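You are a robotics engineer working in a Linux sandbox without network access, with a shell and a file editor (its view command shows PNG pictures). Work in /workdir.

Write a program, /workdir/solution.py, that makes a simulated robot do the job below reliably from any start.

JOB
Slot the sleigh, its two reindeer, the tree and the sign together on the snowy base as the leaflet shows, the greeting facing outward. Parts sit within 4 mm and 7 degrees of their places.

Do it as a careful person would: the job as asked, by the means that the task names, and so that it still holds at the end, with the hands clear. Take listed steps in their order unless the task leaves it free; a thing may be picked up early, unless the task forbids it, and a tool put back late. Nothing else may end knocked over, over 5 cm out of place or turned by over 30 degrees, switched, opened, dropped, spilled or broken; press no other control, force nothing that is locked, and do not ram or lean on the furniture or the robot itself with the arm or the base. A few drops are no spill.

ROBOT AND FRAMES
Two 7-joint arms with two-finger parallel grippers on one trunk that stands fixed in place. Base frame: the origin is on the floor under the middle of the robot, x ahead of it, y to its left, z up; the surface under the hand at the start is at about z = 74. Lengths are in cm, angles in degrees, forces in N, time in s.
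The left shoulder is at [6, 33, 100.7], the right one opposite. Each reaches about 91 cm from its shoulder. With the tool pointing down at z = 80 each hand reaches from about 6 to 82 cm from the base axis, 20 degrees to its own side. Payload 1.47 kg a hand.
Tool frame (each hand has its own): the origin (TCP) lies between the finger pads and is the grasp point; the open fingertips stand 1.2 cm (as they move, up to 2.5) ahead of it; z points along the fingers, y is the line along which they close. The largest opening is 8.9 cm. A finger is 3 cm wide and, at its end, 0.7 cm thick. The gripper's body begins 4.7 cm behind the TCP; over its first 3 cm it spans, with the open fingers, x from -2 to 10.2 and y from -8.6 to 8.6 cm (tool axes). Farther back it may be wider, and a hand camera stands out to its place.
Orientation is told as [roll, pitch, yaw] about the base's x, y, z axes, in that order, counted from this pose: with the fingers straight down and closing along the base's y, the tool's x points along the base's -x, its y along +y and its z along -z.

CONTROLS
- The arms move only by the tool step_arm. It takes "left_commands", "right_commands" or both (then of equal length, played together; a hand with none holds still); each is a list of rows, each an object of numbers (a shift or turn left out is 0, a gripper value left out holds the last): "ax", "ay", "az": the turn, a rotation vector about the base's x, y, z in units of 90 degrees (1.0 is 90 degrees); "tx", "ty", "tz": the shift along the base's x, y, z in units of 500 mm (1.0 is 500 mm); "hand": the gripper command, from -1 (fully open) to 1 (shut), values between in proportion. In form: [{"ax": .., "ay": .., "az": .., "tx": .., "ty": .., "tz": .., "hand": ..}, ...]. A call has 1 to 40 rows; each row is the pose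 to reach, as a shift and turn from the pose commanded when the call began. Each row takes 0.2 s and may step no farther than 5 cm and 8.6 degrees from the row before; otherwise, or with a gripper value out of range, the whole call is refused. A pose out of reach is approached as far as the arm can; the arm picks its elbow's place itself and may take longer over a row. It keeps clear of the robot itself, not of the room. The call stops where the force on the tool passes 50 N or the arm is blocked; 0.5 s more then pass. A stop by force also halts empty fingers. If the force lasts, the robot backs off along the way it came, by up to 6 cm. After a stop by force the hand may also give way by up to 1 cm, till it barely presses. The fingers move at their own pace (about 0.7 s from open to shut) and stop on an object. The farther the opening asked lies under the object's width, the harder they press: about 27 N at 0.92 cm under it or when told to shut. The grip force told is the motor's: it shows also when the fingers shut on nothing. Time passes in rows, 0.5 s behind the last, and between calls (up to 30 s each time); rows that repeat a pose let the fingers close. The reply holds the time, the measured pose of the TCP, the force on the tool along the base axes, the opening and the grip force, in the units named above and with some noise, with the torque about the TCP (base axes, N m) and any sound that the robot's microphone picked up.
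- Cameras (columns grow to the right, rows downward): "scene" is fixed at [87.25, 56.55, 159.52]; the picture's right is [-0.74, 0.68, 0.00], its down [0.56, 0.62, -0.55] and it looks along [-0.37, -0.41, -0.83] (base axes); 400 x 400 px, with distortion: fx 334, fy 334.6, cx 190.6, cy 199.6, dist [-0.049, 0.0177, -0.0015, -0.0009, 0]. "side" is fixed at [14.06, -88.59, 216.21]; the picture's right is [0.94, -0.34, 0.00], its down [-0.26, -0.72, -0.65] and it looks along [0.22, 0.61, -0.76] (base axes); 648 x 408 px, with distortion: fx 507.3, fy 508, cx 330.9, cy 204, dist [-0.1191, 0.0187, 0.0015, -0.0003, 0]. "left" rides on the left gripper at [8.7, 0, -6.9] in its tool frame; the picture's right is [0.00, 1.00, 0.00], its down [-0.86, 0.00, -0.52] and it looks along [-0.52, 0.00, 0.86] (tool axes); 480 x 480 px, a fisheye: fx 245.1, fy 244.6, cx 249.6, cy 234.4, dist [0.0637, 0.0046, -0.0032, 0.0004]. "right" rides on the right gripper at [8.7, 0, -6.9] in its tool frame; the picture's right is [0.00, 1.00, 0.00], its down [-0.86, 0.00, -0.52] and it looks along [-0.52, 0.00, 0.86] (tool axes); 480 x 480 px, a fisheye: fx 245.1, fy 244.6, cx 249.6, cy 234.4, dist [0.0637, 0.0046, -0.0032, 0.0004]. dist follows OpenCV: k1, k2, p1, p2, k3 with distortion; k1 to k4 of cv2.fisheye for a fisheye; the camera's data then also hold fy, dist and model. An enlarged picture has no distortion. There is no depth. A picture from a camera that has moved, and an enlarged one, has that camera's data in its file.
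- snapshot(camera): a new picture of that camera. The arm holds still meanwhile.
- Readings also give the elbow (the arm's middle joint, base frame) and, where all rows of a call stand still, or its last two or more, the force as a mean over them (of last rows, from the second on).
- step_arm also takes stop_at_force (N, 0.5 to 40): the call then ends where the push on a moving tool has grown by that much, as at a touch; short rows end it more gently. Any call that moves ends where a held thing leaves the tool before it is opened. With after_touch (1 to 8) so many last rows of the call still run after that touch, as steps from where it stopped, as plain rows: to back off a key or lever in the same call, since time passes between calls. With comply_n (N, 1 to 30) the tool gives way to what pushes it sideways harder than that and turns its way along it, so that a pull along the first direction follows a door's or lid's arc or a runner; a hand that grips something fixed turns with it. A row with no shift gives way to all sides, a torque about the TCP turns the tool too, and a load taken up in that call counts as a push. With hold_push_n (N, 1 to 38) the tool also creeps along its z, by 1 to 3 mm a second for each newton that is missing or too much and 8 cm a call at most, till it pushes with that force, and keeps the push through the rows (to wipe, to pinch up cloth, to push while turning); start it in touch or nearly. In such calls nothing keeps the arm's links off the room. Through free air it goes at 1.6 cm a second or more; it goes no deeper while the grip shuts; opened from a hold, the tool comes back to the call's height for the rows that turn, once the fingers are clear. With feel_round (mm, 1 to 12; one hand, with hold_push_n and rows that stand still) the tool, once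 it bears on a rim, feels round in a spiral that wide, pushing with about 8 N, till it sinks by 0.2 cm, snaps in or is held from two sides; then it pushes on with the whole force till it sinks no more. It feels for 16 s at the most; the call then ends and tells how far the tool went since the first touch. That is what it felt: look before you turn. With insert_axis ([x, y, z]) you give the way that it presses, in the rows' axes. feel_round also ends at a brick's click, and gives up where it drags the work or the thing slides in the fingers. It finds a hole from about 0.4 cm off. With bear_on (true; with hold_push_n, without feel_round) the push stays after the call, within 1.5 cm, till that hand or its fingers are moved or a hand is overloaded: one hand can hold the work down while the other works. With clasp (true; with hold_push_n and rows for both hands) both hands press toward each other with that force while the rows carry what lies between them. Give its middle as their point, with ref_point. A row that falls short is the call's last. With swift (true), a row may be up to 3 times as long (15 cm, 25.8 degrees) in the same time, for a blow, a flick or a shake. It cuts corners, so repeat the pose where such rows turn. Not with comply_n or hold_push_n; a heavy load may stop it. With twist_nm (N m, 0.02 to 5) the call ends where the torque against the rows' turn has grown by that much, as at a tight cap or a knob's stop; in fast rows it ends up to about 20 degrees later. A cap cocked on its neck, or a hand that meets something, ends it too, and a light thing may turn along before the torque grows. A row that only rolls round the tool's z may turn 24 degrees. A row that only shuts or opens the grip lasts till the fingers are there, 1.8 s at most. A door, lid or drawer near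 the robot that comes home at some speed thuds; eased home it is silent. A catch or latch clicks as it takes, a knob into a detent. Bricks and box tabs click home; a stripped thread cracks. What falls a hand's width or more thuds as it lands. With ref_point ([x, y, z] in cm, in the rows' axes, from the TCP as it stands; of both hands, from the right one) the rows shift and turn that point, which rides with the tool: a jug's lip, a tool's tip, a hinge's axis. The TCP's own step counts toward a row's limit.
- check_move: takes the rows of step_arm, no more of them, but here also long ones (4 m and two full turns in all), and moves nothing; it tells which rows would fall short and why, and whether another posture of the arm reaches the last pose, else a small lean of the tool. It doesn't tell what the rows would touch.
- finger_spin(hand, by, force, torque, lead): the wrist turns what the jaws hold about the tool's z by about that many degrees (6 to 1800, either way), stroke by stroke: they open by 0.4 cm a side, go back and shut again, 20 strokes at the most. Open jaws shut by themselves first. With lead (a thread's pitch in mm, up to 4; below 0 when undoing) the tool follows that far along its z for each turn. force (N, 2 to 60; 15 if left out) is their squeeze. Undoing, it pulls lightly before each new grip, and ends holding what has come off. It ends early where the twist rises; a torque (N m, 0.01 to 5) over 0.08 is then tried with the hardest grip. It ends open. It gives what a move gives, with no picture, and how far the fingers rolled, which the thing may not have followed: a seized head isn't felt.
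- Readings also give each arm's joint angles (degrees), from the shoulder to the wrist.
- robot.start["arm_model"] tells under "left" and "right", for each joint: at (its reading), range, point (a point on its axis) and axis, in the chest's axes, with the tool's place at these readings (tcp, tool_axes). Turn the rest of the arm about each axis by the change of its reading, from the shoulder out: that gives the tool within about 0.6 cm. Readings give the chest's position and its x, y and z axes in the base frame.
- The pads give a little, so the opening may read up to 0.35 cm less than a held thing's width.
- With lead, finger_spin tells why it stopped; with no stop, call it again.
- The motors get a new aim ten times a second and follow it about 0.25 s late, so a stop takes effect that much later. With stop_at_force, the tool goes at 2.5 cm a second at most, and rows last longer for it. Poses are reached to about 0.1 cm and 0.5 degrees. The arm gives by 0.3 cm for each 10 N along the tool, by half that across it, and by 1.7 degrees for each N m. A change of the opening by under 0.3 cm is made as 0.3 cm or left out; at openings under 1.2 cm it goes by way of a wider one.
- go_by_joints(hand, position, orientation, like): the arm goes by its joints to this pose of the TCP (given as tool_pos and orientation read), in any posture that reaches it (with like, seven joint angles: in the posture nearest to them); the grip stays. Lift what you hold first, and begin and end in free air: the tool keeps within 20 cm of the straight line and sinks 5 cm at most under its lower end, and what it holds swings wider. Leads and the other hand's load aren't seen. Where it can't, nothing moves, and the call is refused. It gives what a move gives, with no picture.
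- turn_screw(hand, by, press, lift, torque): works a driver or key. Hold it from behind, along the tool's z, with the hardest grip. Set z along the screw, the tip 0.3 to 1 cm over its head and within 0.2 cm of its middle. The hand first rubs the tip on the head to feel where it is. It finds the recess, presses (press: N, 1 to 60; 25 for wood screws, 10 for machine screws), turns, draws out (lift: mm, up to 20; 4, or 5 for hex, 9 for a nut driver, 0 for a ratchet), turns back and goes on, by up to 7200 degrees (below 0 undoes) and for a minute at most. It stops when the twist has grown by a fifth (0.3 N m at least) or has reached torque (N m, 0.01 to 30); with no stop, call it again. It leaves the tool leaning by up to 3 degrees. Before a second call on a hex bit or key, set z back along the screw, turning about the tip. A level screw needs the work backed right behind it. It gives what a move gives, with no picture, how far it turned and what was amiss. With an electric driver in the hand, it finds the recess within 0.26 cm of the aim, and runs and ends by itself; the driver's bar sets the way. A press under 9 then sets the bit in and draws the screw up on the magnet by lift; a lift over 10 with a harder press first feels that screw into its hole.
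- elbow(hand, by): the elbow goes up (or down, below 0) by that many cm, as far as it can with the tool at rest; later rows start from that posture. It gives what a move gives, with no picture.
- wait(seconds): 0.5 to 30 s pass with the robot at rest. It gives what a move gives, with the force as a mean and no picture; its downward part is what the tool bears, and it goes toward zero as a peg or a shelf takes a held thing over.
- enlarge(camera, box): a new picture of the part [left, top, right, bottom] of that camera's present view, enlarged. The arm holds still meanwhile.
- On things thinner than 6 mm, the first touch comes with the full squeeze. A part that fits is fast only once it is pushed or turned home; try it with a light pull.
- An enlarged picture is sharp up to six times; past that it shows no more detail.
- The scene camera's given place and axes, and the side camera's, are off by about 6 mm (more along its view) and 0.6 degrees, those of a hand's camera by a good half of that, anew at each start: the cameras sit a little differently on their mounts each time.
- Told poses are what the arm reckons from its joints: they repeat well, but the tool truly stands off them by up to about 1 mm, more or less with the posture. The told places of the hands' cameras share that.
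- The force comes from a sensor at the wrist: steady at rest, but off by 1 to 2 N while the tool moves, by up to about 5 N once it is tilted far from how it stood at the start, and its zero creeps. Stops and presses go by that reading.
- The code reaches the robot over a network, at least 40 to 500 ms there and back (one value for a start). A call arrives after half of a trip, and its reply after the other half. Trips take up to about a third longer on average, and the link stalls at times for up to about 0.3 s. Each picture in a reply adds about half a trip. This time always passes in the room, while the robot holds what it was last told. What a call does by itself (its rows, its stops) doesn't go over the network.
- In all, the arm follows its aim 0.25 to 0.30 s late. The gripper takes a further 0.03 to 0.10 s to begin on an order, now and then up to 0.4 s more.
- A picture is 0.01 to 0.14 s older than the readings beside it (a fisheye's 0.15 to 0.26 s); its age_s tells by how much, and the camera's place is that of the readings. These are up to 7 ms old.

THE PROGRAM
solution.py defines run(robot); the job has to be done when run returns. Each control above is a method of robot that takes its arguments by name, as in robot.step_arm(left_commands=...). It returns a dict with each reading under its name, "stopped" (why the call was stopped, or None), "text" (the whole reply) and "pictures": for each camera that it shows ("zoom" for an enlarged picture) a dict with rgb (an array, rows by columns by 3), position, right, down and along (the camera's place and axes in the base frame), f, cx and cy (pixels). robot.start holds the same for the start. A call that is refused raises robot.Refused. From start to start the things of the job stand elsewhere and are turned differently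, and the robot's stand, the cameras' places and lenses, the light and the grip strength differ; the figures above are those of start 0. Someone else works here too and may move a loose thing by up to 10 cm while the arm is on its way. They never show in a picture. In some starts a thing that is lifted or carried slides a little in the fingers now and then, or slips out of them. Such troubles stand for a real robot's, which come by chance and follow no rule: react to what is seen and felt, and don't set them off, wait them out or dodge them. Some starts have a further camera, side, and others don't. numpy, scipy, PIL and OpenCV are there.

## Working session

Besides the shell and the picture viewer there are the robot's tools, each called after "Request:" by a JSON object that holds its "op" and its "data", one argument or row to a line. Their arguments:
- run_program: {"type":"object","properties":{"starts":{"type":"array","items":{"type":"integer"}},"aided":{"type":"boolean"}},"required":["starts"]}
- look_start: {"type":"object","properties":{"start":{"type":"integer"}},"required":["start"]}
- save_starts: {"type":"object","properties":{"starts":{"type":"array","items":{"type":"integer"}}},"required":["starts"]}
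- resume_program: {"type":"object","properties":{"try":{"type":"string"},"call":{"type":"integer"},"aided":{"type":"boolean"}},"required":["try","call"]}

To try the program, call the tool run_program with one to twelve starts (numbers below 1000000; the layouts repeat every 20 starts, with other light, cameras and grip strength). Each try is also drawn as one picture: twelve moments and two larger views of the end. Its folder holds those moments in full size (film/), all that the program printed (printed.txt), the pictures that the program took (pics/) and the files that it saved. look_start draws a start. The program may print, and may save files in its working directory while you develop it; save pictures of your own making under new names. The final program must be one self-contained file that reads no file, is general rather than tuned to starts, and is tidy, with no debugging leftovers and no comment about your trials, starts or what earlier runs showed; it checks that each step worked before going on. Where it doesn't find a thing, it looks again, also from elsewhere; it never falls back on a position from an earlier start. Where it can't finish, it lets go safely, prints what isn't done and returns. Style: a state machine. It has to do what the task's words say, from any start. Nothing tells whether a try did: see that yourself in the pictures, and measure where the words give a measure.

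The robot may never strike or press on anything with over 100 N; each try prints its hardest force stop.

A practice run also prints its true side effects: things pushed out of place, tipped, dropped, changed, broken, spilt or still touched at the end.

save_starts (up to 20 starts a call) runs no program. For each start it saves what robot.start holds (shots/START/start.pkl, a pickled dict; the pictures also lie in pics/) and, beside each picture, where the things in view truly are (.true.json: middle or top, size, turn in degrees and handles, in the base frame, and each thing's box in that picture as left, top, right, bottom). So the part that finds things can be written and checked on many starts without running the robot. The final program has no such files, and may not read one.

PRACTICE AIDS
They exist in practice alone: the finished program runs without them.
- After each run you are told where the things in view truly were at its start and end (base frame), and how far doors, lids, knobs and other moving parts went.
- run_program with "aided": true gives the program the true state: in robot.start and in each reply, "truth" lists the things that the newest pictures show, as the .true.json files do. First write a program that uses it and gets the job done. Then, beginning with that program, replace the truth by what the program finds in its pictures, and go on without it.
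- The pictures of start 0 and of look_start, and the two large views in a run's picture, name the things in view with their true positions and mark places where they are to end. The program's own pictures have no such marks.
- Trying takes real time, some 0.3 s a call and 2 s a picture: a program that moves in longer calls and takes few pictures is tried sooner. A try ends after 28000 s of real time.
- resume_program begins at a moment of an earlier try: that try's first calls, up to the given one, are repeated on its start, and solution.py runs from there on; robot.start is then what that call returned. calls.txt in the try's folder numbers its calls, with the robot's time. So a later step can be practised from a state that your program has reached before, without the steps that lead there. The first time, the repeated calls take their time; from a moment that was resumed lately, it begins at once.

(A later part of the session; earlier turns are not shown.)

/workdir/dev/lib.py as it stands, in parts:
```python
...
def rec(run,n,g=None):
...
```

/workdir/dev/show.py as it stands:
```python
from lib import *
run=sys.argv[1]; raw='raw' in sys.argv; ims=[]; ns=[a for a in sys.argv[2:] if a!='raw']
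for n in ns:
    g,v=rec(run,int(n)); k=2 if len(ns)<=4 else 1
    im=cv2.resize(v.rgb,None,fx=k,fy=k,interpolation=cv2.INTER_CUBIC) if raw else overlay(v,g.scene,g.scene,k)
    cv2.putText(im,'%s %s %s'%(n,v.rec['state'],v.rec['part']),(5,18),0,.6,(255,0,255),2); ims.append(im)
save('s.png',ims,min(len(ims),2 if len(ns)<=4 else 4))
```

View /workdir/tmp/s.png

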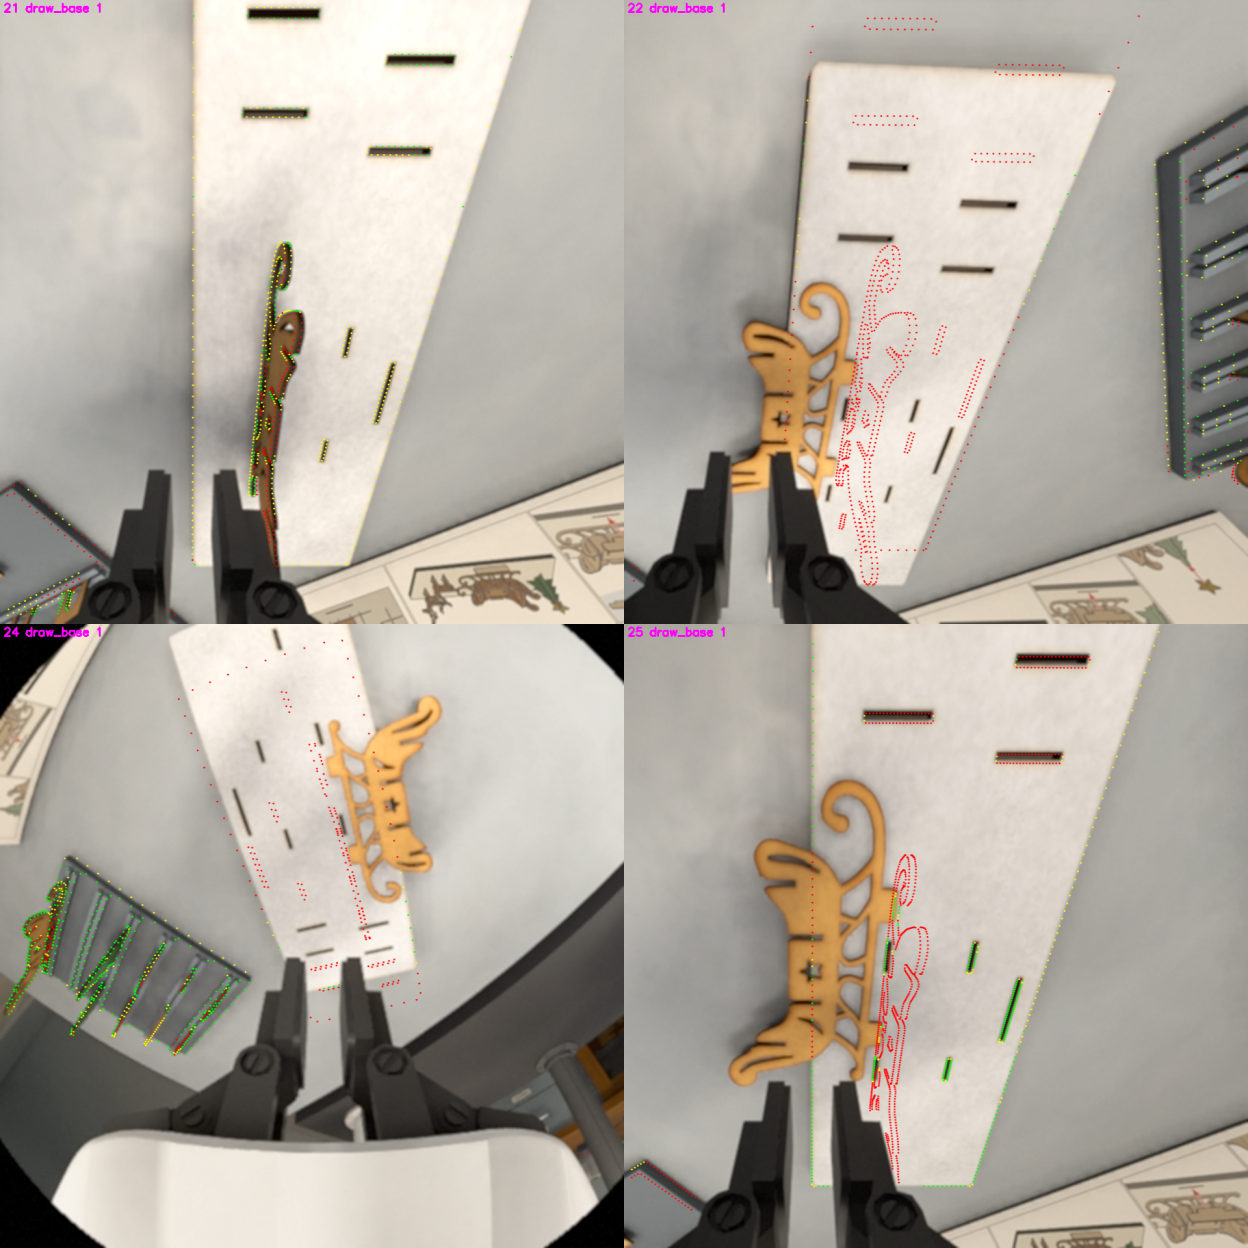

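```bash
cd /workdir; grep -n "TROUBLE the right arm" -B9 -A6 runs/017_start20/log.txt | cut -c1-200; echo; grep -n "REFUSED" -B10 -A4 runs/017_start32/log.txt | cut -c1-200; echo; grep -n "APPROACH ('body', 11)" -A22 runs/017_start32/log.txt | cut -c1-200; echo;  grep -n "TROUBLE the left arm" -m2 -B8 -A3 runs/017_start34/log.txt | cut -c1-200
```

```text
736- 780.2    fit refit [141] base x [-0.03  0.01 -0.03 -0.01] sp [0.   0.01 0.02 0.05] share 0.84 811 sup [0.87 0.85 0.9  0.93]
737- 780.2    fit side_view [142] base x [ 0.   -0.02  0.05  0.05  0.12 -0.04] sp [0.05 0.06 0.03 0.08 0.06 0.05] share 0.87 878 sup [0.89 0.85 0.87 0.85 0.89 0.86]
738- 780.2    fit sits_right [141, 142] short tree x [ 0.02 -0.14 -0.03  2.64 -0.02  0.23] sp [0.   0.01 0.01 0.12 0.1  0.18] share 0.98 638 sup [0.99 0.97 0.99 0.97 0.98 0.97]
739- 780.2    TRUE short tree [-0.1 -0.1  0.1] [28.5, 7.9, 79.0] -179.0 93 [74.7, 83.3] model 74.7 83.2
740- 780.2 CHOOSE ('short tree', 15) #361
741- 780.2 APPROACH ('tall tree', 16) #361
742- 787.1    left 18  [53.18 39.58 91.1 ] tilt 0 j [  26    6  -34  121    4   54 -107] r-103 w 1.27 F [ 0.3  0.  -0.2]  
743- 793.5    right 27  [ 19.13  -6.77 107.77] tilt 24 j [ 56 -59   6 150   5  64 -24] r-15 w 1.27 F [ 0.3 -0.2  0.6]  
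744- 798.3    right 22  [  6.2   -0.76 109.45] tilt 33 j [ 83 -39  22 135 -20  77 -91] r-78 w 1.27 F [ 0.  -0.2  0.5]  
745: 798.3 TROUBLE the right arm did not get there
746- 798.3    TRUE tall tree [-0.   0.2 -0. ] [57.8, 39.1, 80.3] -96.0 90 [75.3, 85.3] model 75.3 85.3
747- 798.3 RECOVER ('tall tree', 16) #364
748- 800.1    left 5  [ 53.14  39.58 101.03] tilt 0 j [  25    0  -33  110    0   70 -104] r-103 w 1.27 F [ 0.4  0.  -0.7]  
749- 804.3    left go_by_joints  [ 34.04  50.03 101.05] tilt 0 j [-28 -30  -3 137  -2  72  60] r58 w 1.27 F [ 0.7  0.3 -0.2]  
750- 808.2    right go_by_joints  [ 34.01 -49.99 100.98] tilt 0 j [-28 -30  -2 137  -1  72  60] r58 w 1.27 F [ 0.1 -0.1  0.3]  
751- 808.2 CHOOSE ('tall tree', 16) #367

831-1038.7    right 8  [41.78 20.6  91.11] tilt 0 j [ 31  44  40  72 -28  73  51] r36 w 1.27 F [-0.2  0.1 -0.3]  
832-1038.7 CHECK ('antlers', 13) #436
833-1038.7    fit refit [153] base x [ 0.02  0.04 -0.07 -0.13] sp [0.01 0.01 0.02 0.06] share 0.99 771 sup [0.98 0.99 0.99 0.99]
834-1038.7    fit side_view [154] base x [-0.06 -0.04 -0.11 -0.04  0.03  0.02] sp [0.04 0.06 0.05 0.06 0.04 0.06] share 0.75 670 sup [0.72 0.68 0.58 0.7  0.77 0.55]
835-1038.7    fit sits_right [153, 154] antlers x [ 0.01 -0.03 -0.02 -0.59  0.1   0.7 ] sp [0.01 0.01 0.01 0.3  0.21 0.18] share 0.95 486 sup [0.97 0.95 0.93 0.95 0.96 0.95]
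836-1038.7    TRUE antlers [ 0.  -0.   0.1] [39.5, 27.2, 84.3] 20.0 90 [82.0, 86.5] model 82.0 86.5
837-1038.7 CHOOSE ('antlers', 13) #438
838-1038.7 DRAW_RACK ('antlers', 14) #438
839-1045.7    left 26  [ 28.8   47.8  105.57] tilt 17 j [ 132 -116    8  122  -45  167    9] r-126 w 1.27 F [ 0.5 -0.1  0.6]  
840-1047.7    left 26  [ 29.81  48.24 104.71] tilt 13 j [ 136 -116    8  121  -44  171   46] r-88 w 1.27 F [0.5 0.  0.6]  
841:1047.7 REFUSED step_arm row 1 steps farther than a row can; nothing moved
842-1047.7 TROUBLE row 1 steps farther than a row can; nothing moved
843-1047.7 slabs [array([ 41.92,  11.45,  75.57, 109.67]), array([ 59.4 ,  47.47,  75.31, -79.73]), array([ 64.39, -18.98,  75.32, -92.39])] 19.0
844-1047.7 RECOVER ('antlers', 14) #441
845-1052.1    left go_by_joints  [ 33.99  50.07 101.02] tilt 0 j [-29 -29  -2 137  -1  72  60] r58 w 1.27 F [0.8 0.1 0.5]  

666: 819.1 APPROACH ('body', 11) #347
667- 825.8    right 21  [ 67.88 -16.31  89.88] tilt 0 j [  3  38  17  76 -12  67 114] r107 w 1.27 F [-0.3 -0.4 -0.1]  
668- 831.2    left 14  [ 15.82  25.78 106.82] tilt 33 j [ -14 -116   12  157   20  105  176] r-70 w 1.27 F [ 0.4 -0.2  0. ]  
669- 831.2    fit refit [125] right rack x [-0.01  0.02 -0.02 -0.01] sp [0.01 0.   0.01 0.03] share 0.94 742 sup [0.97 0.93 0.96 0.89]
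670- 831.2    fit approach [125] body x [-0.01  0.01] sp [0.01 0.01] share 0.99 230 sup [0.99 1.  ]
671- 831.2    TRUE body [ 0.  0. -0.] [72.4, -15.6, 77.9] -93.0 90 [75.3, 80.5] model 75.3 80.5
672- 831.2 GRIP ('body', 11) #350
673- 833.9    right 7  [ 72.38 -16.52  84.04] tilt 0 j [  6  52  15  61 -12  68 112] r106 w 1.27 F [ 0.1 -0.3  0. ]  
674- 837.5    right 14 {'stop_at_force': 5} [ 72.38 -16.5   80.17] tilt 0 j [  6  55  14  63 -13  63 112] r106 w 1.27 F [-0.1 -0.3  0.1]  
675- 838.6    right 1  [ 72.37 -16.49  80.17] tilt 0 j [  6  55  14  63 -13  63 112] r106 w 0.29 F [-0.4 -0.2  0. ]  
676- 840.4    right 5  [ 72.34 -16.48  81.65] tilt 0 j [  6  54  14  63 -12  65 112] r106 w 0.29 F [ 0.  -0.3 -0.3]  
677- 840.4 CARRY ('body', 11) #354
678- 847.9    right 33  [47.08 16.6  92.23] tilt 0 j [ 22  46  47  71 -33  77   1] r-15 w 0.29 F [ 0.2 -0.3 -0.2]  
679- 850.5    right 9  [40.   25.81 92.17] tilt 0 j [ 38  56  49  52 -40  85 -35] r-49 w 0.29 F [-0.1 -0.4 -0.3]  
680- 850.5    fit refit [126] base x [-0.03  0.03  0.03  0.05] sp [0.01 0.01 0.02 0.06] share 0.95 476 sup [0.99 0.94 0.92 0.87]
681- 850.5    fit side_view [127] base x [ 0.01 -0.01 -0.    0.04  0.18  0.04] sp [0.1  0.1  0.1  0.14 0.15 0.29] share 0.01 825 sup [0.   0.01 0.   0.01 0.   0.  ]
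682- 850.5    TRUE body [ 0.1 -0.  -0. ] [40.3, 25.0, 89.9] 110.0 90 [87.3, 92.6] model 87.3 92.5
683- 850.5 AIM ('body', 11) #358
684- 853.4    right 6  [39.94 25.76 86.26] tilt 0 j [ 35  59  50  60 -43  78 -32] r-49 w 0.29 F [ 0.  -0.3 -0.3] err [-0.2  0.4 29.9] [-0. -0. -0.] 
685- 853.4    fit refit [128] base x [-0.02  0.01 -0.01  0.01] sp [0.01 0.01 0.01 0.04] share 0.94 427 sup [0.97 0.95 0.92 0.85]
686- 853.4    fit side_view [129] base x [ 0.01 -0.    0.    0.02  0.18  0.02] sp [0.1  0.1  0.1  0.13 0.14 0.29] share 0.00 924 sup [0.   0.01 0.   0.01 0.   0.  ]
687- 853.4    fit aim [128] body x [ 0.03 -0.    0.01] sp [0.02 0.24 0.26] share 0.75 20 sup [0.71 0.57 0.77]
688- 853.4    fit aim [128] leg x [-0.  1.] sp [0.01 0.76] share 1.00 63 sup [1. 1.]

3438-4895.7    left 5  [28.97 26.61 93.24] tilt 0 j [-14 -53  26 160  21  71  88] r107 w 8.89 F [ 0.   4.1 -1.4]  
3439-4900.0    left 15  [29.75 26.09 93.28] tilt 0 j [  4 -46  11 160   8  66  26] r33 w 8.89 F [ 0.3  3.5 -1.3]  
3440-4904.2    left 14  [29.36 25.16 93.25] tilt 0 j [ 22 -46  -3 160  -2  66 -32] r-33 w 8.89 F [ 0.1  3.8 -1.4]  
3441-4908.6    left 15  [28.5  25.21 93.25] tilt 0 j [ 40 -51 -18 161 -15  69 -94] r-108 w 8.89 F [ 0.3  3.7 -1.4]  
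3442-4908.6    fit locate [520, 521, 522, 523] leg x [0. 0. 0. 0. 0. 0.] sp [0.4 0.3 0.4 6.  6.  6. ] share 0.00 0 sup [0. 0. 0. 0. 0. 0.]
3443-4908.6    fit locate [520, 521, 522, 523] leg x [-0.09  0.01  0.15 -3.21  0.49  1.59] sp [0.07 0.08 0.07 1.83 1.55 1.48] share 0.27 289 sup [0.19 0.33 0.53 0.51 0.34 0.21]
3444-4915.6    left 27  [18.86 26.24 93.22] tilt 0 j [  1 -83  19 170  19  92  34] r58 w 8.89 F [ 0.1  3.5 -1.5]  
3445-4916.9    left 9  [18.42 26.31 93.26] tilt 0 j [ -2 -85  21 170  20  94  39] r66 w 8.89 F [ 0.   3.8 -1.6]  
3446:4916.9 TROUBLE the left arm did not get there
3447-4916.9 RECOVER ('leg', 10) #1726
3448-4918.6    left 4  [ 18.42  26.31 100.98] tilt 0 j [ -7 -79  16 156  16 101  37] r65 w 8.89 F [ 0.1  3.8 -1.5]  
3449-4920.7    left go_by_joints  [ 34.    50.04 101.  ] tilt 0 j [-29 -29  -2 137  -1  72  60] r58 w 8.89 F [ 0.   3.9 -1.9]  
--
3453-4924.8    left 10  [28.88 26.63 93.24] tilt 0 j [-12 -52  24 160  20  71  89] r107 w 8.89 F [ 0.   3.8 -1.7]  
3454-4929.1    left 15  [29.69 26.08 93.23] tilt 0 j [  6 -46   9 160   7  66  27] r33 w 8.89 F [ 0.2  3.5 -1.8]  
3455-4933.3    left 14  [29.42 25.23 93.23] tilt 0 j [ 24 -46  -5 160  -4  66 -31] r-34 w 8.89 F [ 0.   3.8 -1.4]  
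3456-4937.6    left 15  [28.48 25.19 93.27] tilt 0 j [ 41 -51 -20 161 -16  69 -93] r-108 w 8.89 F [ 0.   3.5 -1.6]  
3457-4937.6    fit locate [524, 525, 526, 527] leg x [0. 0. 0. 0. 0. 0.] sp [0.4 0.3 0.4 6.  6.  6. ] share 0.00 0 sup [0. 0. 0. 0. 0. 0.]
3458-4937.6    fit locate [524, 525, 526, 527] leg x [-0.03 -0.02  0.11 -1.05  1.74  2.08] sp [0.08 0.1  0.07 2.63 2.07 1.39] share 0.25 292 sup [0.17 0.32 0.52 0.51 0.31 0.2 ]
3459-4944.7    left 27  [18.9  26.28 93.23] tilt 0 j [  2 -82  18 170  18  91  35] r57 w 8.89 F [ 0.1  3.6 -1.5]  
3460-4946.1    left 9  [18.45 26.3  93.24] tilt 0 j [  0 -84  19 170  19  93  40] r65 w 8.89 F [ 0.5  3.5 -1.5]  
3461:4946.1 TROUBLE the left arm did not get there
3462-4946.1 RECOVER ('leg', 10) #1739
3463-4947.7    left 4  [ 18.47  26.32 101.06] tilt 0 j [ -4 -77  15 156  15 101  38] r65 w 8.89 F [-0.1  4.  -1.8]  
3464-4950.6    left go_by_joints  [ 33.98  49.99 100.97] tilt 0 j [-29 -30  -2 137  -1  72  60] r58 w 8.89 F [ 0.2  3.6 -1.9]  
```

```bash
cd /workdir; export PYTHONDONTWRITEBYTECODE=1; python dev/sum.py 017_start34 | sed 's/<TROUBLE the base is not to be seen> recover/!/g; s/TROUBLE the //g' | cut -c1-4500
```

```text
017_start34  | : stretch  survey  calibrate  calibrate  | wall0:agc(0.05 0.42 0.0 s0.96)miurk | wall1: draw_base  draw_base !  draw_base ! agc! c! c! c! c! c! c! c! c! c! c! c! c! c! c! c! c! c! c<base is not to be seen> give_up  put_down  | leg7: draw_base !  draw_base !  draw_base ! agc! c<leg slipped out> seek {[40.39 3.35 75.75] slope 0 on base}{right w 3.00 relay tilt 0}agc meet  hand_over c! c! c! c! c<leg slipped out> seek {[55.37 11.24 74.15] slope 0 on None}{right w 3.00 relay tilt 0}agc meet  hand_over c! c<leg slipped out> seek  give_up  | leg8: draw_base !  draw_base !  draw_base ! agc<leg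 slipped out> seek {[43.87 6.11 75.75] slope 0 on base}{left w 3.00 relay tilt 0}agc meet  hand_over c! c! c<leg slipped out> seek {[ 38.03 -42.37 74.15] slope 0 on None}{right w 3.00 relay tilt 0}agc meet <leg slipped out> seek {[ 69.13 -26.09 74.15] slope 0 on None}{right w 3.00 relay tilt 0}agc meet  hand_over c! c! c! c! c! c! c! c! c! c! c! c! c!  give_up  put_down  | leg9: draw_base !  draw_base !  draw_base ! agc! c! c! c<leg slipped out> seek {[ 38.49 -35.66 74.15] slope 0 on None}{right w 3.00 relay tilt 0}agc meet  hand_over c! c! c! c! c! c<leg slipped out> seek {[41.08 -1.18 73.76] slope 54 on base} postpone  | leg10: draw_base !  draw_base !  draw_base ! agccc! c! ccc! c! c! c! c! c! cc! c<leg slipped out> seek {[ 27.46 -22.56 75.46] slope 89 on None}{left w 0.30 relay tilt 9}agc meet  hand_over  back_away  meet  hand_over  back_away  put_down  seek <left arm did not get there> recover  seek <left arm did not get there> recover  seek <left arm did not get there> recover  seek <left arm did not get there> recover  seek <left arm did not get there> recover  seek <left arm did not get there> recover  seek <left arm did not get there> recover  seek <left arm did not get there> recover  seek <left arm did not get there> give_up  | short15: draw_base !  draw_base !  draw_base ! agc{side 0.23}m{side 0.22}iu{side 0.22}rk{side 0.43}[short 0.00 0.00 0.00 0.0 0.0 0.0 s0.00] seek {[ 62.22 -11.72 78.89] slope 90 on base} | tall 16: draw_base !  draw_base !  draw_base ! agc! c! c! c! c! c<tall tree slipped out> seek {[53.93 -5.07 80.62] slope 89 on base}{right w 0.30 direct tilt 20}agccccccc! ccc<tall tree slipped out> seek {[54.07 1.64 75.75] slope 0 on base}{left w 5.36 relay tilt 0}agc meet  hand_over c! c! c<tall tree slipped out> seek {[54.1 -5.75 80.61] slope 89 on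 base}{right w 0.30 direct tilt 0}ag give_up  put_down  | sign18:agc! c! c! c! c! c! c! c! c<sign slipped out> seek  give_up  | leg9: seek  give_up  | : inspect [wall 0.00 0.00 0.00 0.0 0.0 0.0 s0.00][short 0.00 0.00 0.00 0.0 0.0 0.0 s0.00] restore  finish  
```

```bash
cd /workdir/dev; export PYTHONDONTWRITEBYTECODE=1; grep -n "SEEK" -A0 ../runs/017_start34/log.txt | head -40 | cut -c1-60 | tr '\n' ' '; python show.py 017_start32 127 129 122 136 140 148 150 154 raw
```

```text
1071:1503.4 SEEK ('leg', 7) #535 -- 1284:1845.1 SEEK ('leg', 7) #653 -- 1371:1990.6 SEEK ('leg', 7) #703 -- 1603:2351.6 SEEK ('leg', 8) #822 -- 1725:2518.9 SEEK ('leg', 8) #883 -- 1756:2561.9 SEEK ('leg', 8) #900 -- 2484:3549.9 SEEK ('leg', 9) #1257 -- 2728:3919.9 SEEK ('leg', 9) #1389 -- 3356:4776.3 SEEK ('leg', 10) #1672 -- 3437:4893.8 SEEK ('leg', 10) #1716 -- 3452:4921.9 SEEK ('leg', 10) #1729 -- 3467:4951.6 SEEK ('leg', 10) #1742 -- 3482:4980.6 SEEK ('leg', 10) #1755 -- 3497:5009.6 SEEK ('leg', 10) #1768 -- 3512:5038.6 SEEK ('leg', 10) #1781 -- 3527:5067.4 SEEK ('leg', 10) #1794 -- 3542:5096.2 SEEK ('leg', 10) #1807 -- 3557:5125.1 SEEK ('leg', 10) #1820 -- 3711:5342.4 SEEK ('short tree', 15) #1898 -- 4061:5892.8 SEEK ('tall tree', 16) #2067 -- 
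```

View /workdir/tmp/s.png

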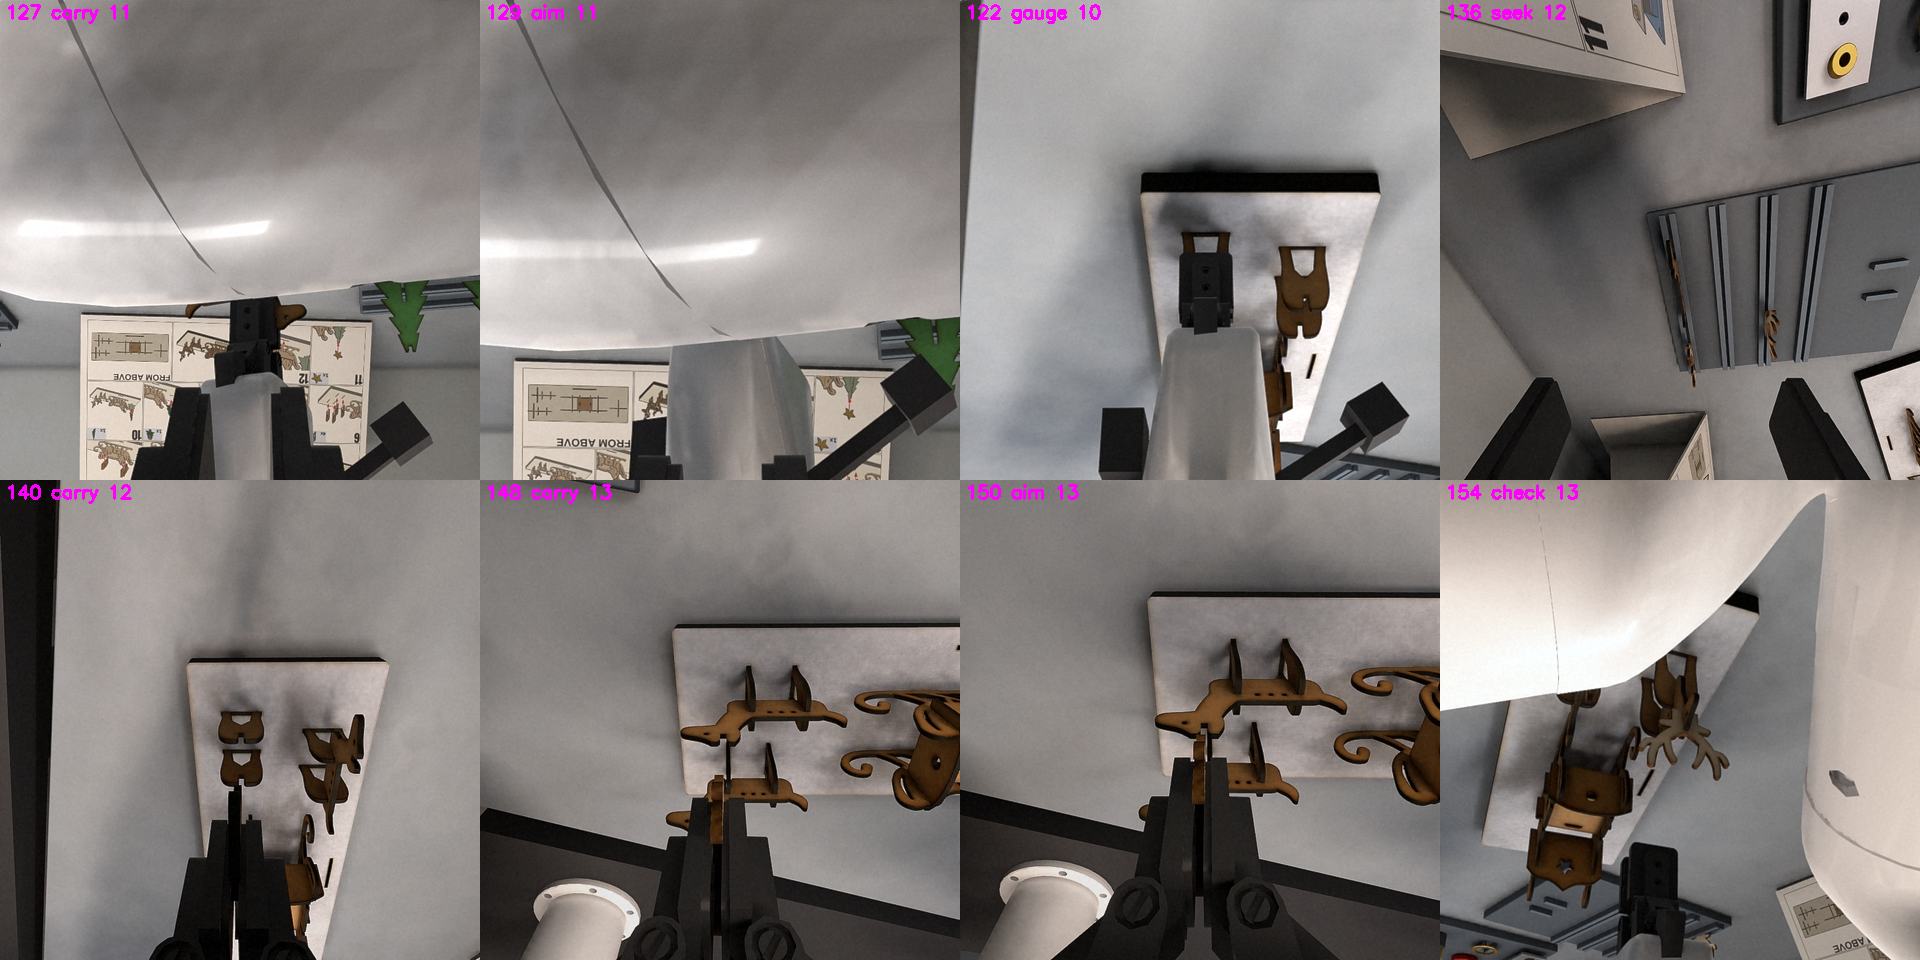

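```bash
cd /workdir/dev; export PYTHONDONTWRITEBYTECODE=1; L=../runs/017_start34/log.txt; sed -n 1362,1380p $L | cut -c1-190; echo; grep -n "SEEK ('sign" -B6 -A16 $L | cut -c1-190; echo; sed -n 2724,2745p $L | cut -c1-190
```

```text
1974.0 RECOVER ('leg', 7) #698
1978.7    right 3  [ 33.96 -50.03 106.08] tilt 0 j [-27 -30  -4 129  -2  81  60] r58 w 4.0 F [ 0.1 -0.6 -0.8]  
1979.8    right go_by_joints  [ 33.95 -50.04 106.07] tilt 0 j [-27 -30  -4 129  -2  81  60] r58 w 4.0 F [ 0.  -0.5 -0.8]  
1981.2    left 3  [ 52.8   -2.53 100.97] tilt 0 j [34 22  5 80 -2 77 20] r19 w 0.29 F [-0.1  1.9  0. ]  
1984.4    left go_by_joints  [ 34.07  49.99 100.95] tilt 0 j [-29 -30  -2 137  -1  72  60] r58 w 0.29 F [-0.3  1.9  0.2]  
1984.4 CARRY ('leg', 7) #702
1990.6    left 27  [41.05 18.12 95.9 ] tilt 0 j [ 19 -16   4 135   1  61 -45] r-44 w 0.0 F [-0.2  1.5  0.5]  ['heard: thud', 'stopped in row 27 (left hand): the held thing left the tool; the
1990.6 TROUBLE the leg slipped out
1990.6 CHOOSE ('leg', 7) #703
1990.6 SEEK ('leg', 7) #703
1992.2    right 4  [ 34.04 -50.03 100.93] tilt 0 j [-27 -29  -4 137  -2  72  60] r58 w 4.0 F [ 0.1 -0.8 -0.4]  
1998.8    left 28  [41.12 18.88 93.24] tilt 0 j [ -1 -16  22 138   7  57 103] r109 w 8.89 F [-0.5  1.6  0.4]  
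2003.1    left 15  [41.83 18.31 93.23] tilt 0 j [  8 -14  13 137   4  56  31] r34 w 8.89 F [-0.4  1.7  0.6]  
2007.3    left 14  [41.46 17.45 93.21] tilt 0 j [ 16 -13   7 137   2  57 -36] r-34 w 8.89 F [-0.3  1.4  0.3]  
2011.7    left 15  [40.52 17.58 93.23] tilt 0 j [  25  -15   -1  139    0   56 -108] r-108 w 8.89 F [-0.1  1.7  0.6]  
2011.7    fit refit [200, 201, 202, 203] base x [-0.01  0.02 -0.01 -0.19] sp [0.01 0.01 0.01 0.03] share 0.68 2493 sup [0.73 0.57 0.55 0.58]
2011.7    fit refit [200, 201, 202, 203] left rack x [ 0.01  0.   -0.01  0.04] sp [0.01 0.   0.01 0.02] share 0.97 3328 sup [0.98 0.98 0.98 0.98]
2011.7    fit locate [200, 201, 202, 203] leg x [ 0.15  0.18 -0.05  1.97 -3.47 -5.27] sp [0.04 0.06 0.02 1.35 0.96 1.14] share 0.42 438 sup [0.37 0.39 0.42 0.43 0.36 0.48]
2011.7    fit locate [200, 201, 202, 203] leg x [-0.55 -0.    0.23 -3.03 11.89 -8.48] sp [0.03 0.06 0.02 1.48 0.92 1.08] share 0.40 393 sup [0.38 0.37 0.33 0.43 0.35 0.54]

4940-7187.1    fit search [767] base x [0.11 0.09 0.13] sp [0.03 0.02 0.11] share 0.14 839 sup [0.08 0.14 0.15]
4941-7187.1    fit search [767] base x [ 0.32  0.11 -0.24] sp [0.05 0.02 0.13] share 0.12 896 sup [0.03 0.12 0.12]
4942-7190.4    left 21  [49.85 -3.36 96.49] tilt 0 j [  9  23  37  92 -15  70 -54] r-63 w 0.0 F [ 0.1  3.9 -1. ]  ['heard: thud', 'stopped in row 5 (left hand): the held thing left the tool;
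4943-7190.4 TROUBLE the sign slipped out
4944-7190.4    cpu 4 s
4945-7190.4 CHOOSE ('sign', 18) #2502
4946:7190.4 SEEK ('sign', 18) #2502
4947-7196.5    left 26  [ 37.18  39.2  100.09] tilt 0 j [-29 -32  14 140   8  72  32] r39 w 0.0 F [-0.2  3.5 -1. ]  
4948-7199.0    left 8  [ 33.95  50.02 101.03] tilt 0 j [-43 -30   9 137   5  73  54] r58 w 0.0 F [-0.1  3.5 -0.9]  
4949-7203.3    right 17  [50.01 -4.13 93.2 ] tilt 0 j [ -1  15  37 107 -11  61 116] r108 w 8.89 F [ 0.4 -1.4 -0.2]  
4950-7207.6    right 15  [50.67 -3.38 93.19] tilt 0 j [ -9  20  48 104 -17  63  46] r34 w 8.89 F [ 0.7 -1.9  0. ]  
4951-7211.8    right 14  [50.16 -2.65 93.2 ] tilt 0 j [-17  25  60 104 -24  64 -18] r-34 w 8.89 F [ 0.4 -1.4 -0.1]  
4952-7216.1    right 15  [49.25 -2.94 93.22] tilt 0 j [-28  35  76 105 -36  69 -84] r-109 w 8.89 F [ 0.6 -1.8  0.1]  
4953-7216.1    fit refit [768, 769, 770, 771] base x [-0.01 -0.06 -0.01  0.16] sp [0.   0.   0.01 0.02] share 0.48 3242 sup [0.57 0.36 0.59 0.44]
4954-7216.1    fit refit [768, 769, 770, 771] base x [-0.01 -0.06 -0.01  0.16] sp [0.   0.   0.01 0.02] share 0.47 3242 sup [0.56 0.36 0.59 0.44]
4955-7216.1    fit search [770] base x [-0.12  0.05  0.17] sp [0.01 0.01 0.04] share 0.44 918 sup [0.52 0.42 0.48]
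4956-7216.1    fit search [769] base x [0.63 0.09 0.06] sp [0.03 0.01 0.06] share 0.25 869 sup [0.08 0.19 0.14]
4957-7216.1    fit search [769] base x [-0.16 -0.04  0.17] sp [0.03 0.01 0.09] share 0.19 736 sup [0.1  0.15 0.12]
4958-7216.1    fit search [771] base x [-0.7  -0.19  0.21] sp [0.01 0.01 0.06] share 0.36 565 sup [0.38 0.29 0.51]
4959-7216.1    fit locate [768, 769, 770, 771] sign x [ 0.03  0.47  0.13  2.2   2.22 -6.37] sp [0.01 0.04 0.01 1.51 0.22 0.64] share 0.66 766 sup [0.72 0.64 0.66 0.67 0.64 0.68]
4960-7216.1    fit locate [768, 769, 770, 771] sign x [ 0.05  0.34  0.09  1.85  1.38 -1.65] sp [0.01 0.03 0.01 1.03 0.18 0.55] share 0.65 872 sup [0.77 0.64 0.62 0.63 0.65 0.71]
4961-7216.1    fit locate [768, 769, 770, 771] sign x [ 0.02 -0.02 -0.02  0.17  0.26 -1.12] sp [0.4  0.25 0.39 5.9  5.83 3.44] share 0.80 10 sup [0.9  0.79 0.99 0.97 0.99 0.77]
4962-7216.1    fit locate [768, 769, 770, 771] sign x [ 0.01 -0.09 -1.84 -1.91 -0.43  0.15] sp [0.4  0.13 0.04 5.2  1.64 0.4 ] share 0.51 439 sup [0.   0.53 0.45 0.53 0.13 0.15]

3916.5    right 14  [ 34.01 -49.99 101.06] tilt 0 j [-28 -29  -3 137  -1  73  60] r58 w 4.0 F [-0.1 -0.5  0.5]  
3919.9    left 27  [44.05  1.62 96.72] tilt 0 j [ 31   5   8 112  -1  64 -13] r-13 w 0.0 F [ 0.3  3.  -0.3]  ['heard: thud', 'stopped in row 13 (left hand): the held thing left the tool; the
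3919.9 TROUBLE the leg slipped out
3919.9 CHOOSE ('leg', 9) #1389
3919.9 SEEK ('leg', 9) #1389
3925.4    left 23  [44.31  2.32 93.22] tilt 0 j [ 35   6   4 116   0  58 109] r108 w 8.89 F [ 0.2  2.9 -0.2]  
3929.7    left 15  [44.83  1.53 93.27] tilt 0 j [ 31   8   9 114  -2  59  36] r34 w 8.89 F [ 0.2  3.2 -0.5]  
3933.9    left 14  [44.21  0.86 93.22] tilt 0 j [ 27   8  14 114  -2  58 -32] r-34 w 8.89 F [ 0.5  3.2 -0.2]  
3938.3    left 15  [43.46  1.22 93.24] tilt 0 j [  22    6   19  116   -2   58 -107] r-109 w 8.89 F [ 0.2  3.1 -0.3]  
3938.3    fit refit [409, 410, 411, 412] base x [ 0.03  0.   -0.02  0.06] sp [0.   0.   0.01 0.02] share 0.46 5664 sup [0.49 0.3  0.49 0.27]
3938.3    fit refit [409, 410, 411, 412] base x [ 0.03  0.   -0.02  0.06] sp [0.   0.   0.01 0.02] share 0.46 5664 sup [0.49 0.3  0.49 0.27]
3938.3    fit search [410] base x [ 0.04 -0.12  0.05] sp [0.01 0.01 0.04] share 0.48 1425 sup [0.38 0.34 0.28]
3938.3    fit search [410] base x [0.08 0.03 0.16] sp [0.02 0.01 0.07] share 0.20 1084 sup [0.09 0.2  0.32]
3938.3    fit search [410] base x [-0.7  -0.14  0.12] sp [0.01 0.01 0.05] share 0.32 1474 sup [0.16 0.31 0.28]
3938.3    fit search [409] base x [ 0.19 -0.06  0.09] sp [0.02 0.01 0.06] share 0.21 1550 sup [0.12 0.27 0.28]
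3938.3    fit locate [409, 410, 411, 412] leg x [ -0.08   0.24   0.02   1.65  -0.85 -13.22] sp [0.05 0.12 0.03 2.99 1.07 2.26] share 0.29 756 sup [0.3  0.26 0.19 0.19 0.2  0.31]
3938.3    fit locate [409, 410, 411, 412] leg x [ -0.5    0.84   0.1    1.53  -5.98 -10.89] sp [0.05 0.07 0.02 1.33 1.   0.99] share 0.42 726 sup [0.3  0.35 0.42 0.33 0.35 0.3 ]
3938.3    fit locate [409, 410, 411, 412] leg x [-0.05 -0.05  0.18  1.37 -0.19  7.61] sp [0.02 0.12 0.05 2.25 0.53 2.86] share 0.30 757 sup [0.36 0.24 0.15 0.24 0.29 0.35]
3938.3    fit locate [409, 410, 411, 412] leg x [-0.1  -0.15  0.31 -1.28 -1.28 -8.68] sp [0.04 0.13 0.05 2.37 0.84 2.5 ] share 0.29 762 sup [0.32 0.24 0.16 0.22 0.22 0.32]
3938.3    fit locate [409, 410, 411, 412] leg x [-0.17  0.06 -0.04  1.34  0.9   8.  ] sp [0.02 0.06 0.05 0.52 0.65 1.15] share 0.31 756 sup [0.25 0.3  0.42 0.35 0.27 0.27]
3938.3    fit locate [409, 410, 411, 412] leg x [ 0.17 -0.16 -0.01  6.79  6.45 13.23] sp [0.04 0.11 0.03 2.91 0.91 2.39] share 0.27 764 sup [0.31 0.3  0.18 0.27 0.24 0.31]
3938.3    fit locate [409, 410, 411, 412] leg x [0. 0. 0. 0. 0. 0.] sp [0.4 0.3 0.4 6.  6.  6. ] share 0.00 0 sup [0. 0. 0. 0. 0. 0.]
```

```bash
cd /workdir/dev; export PYTHONDONTWRITEBYTECODE=1; python show.py 017_start34 200 201 202 203 768 769 770 771 409 410 411 412 raw; python - <<'Q'
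from lib import *
for n,name in ((203,'leg'),(771,'sign'),(412,'leg')):
    g,v=rec('017_start34',n); print(n,[(t['centre'],t['yaw'],t['tilt']) for t in v.rec['truth'] if name in t['name']])
Q
```

```text
203 [([33.6, 34.6, 74.3], -141.0, 3), ([63.3, -39.3, 78.2], -89.0, 90)]
771 [([51.8, -2.8, 76.0], 69.0, 178)]
412 [([33.6, 34.6, 74.3], -141.0, 3), ([25.7, 26.4, 74.3], 91.0, 6)]
```

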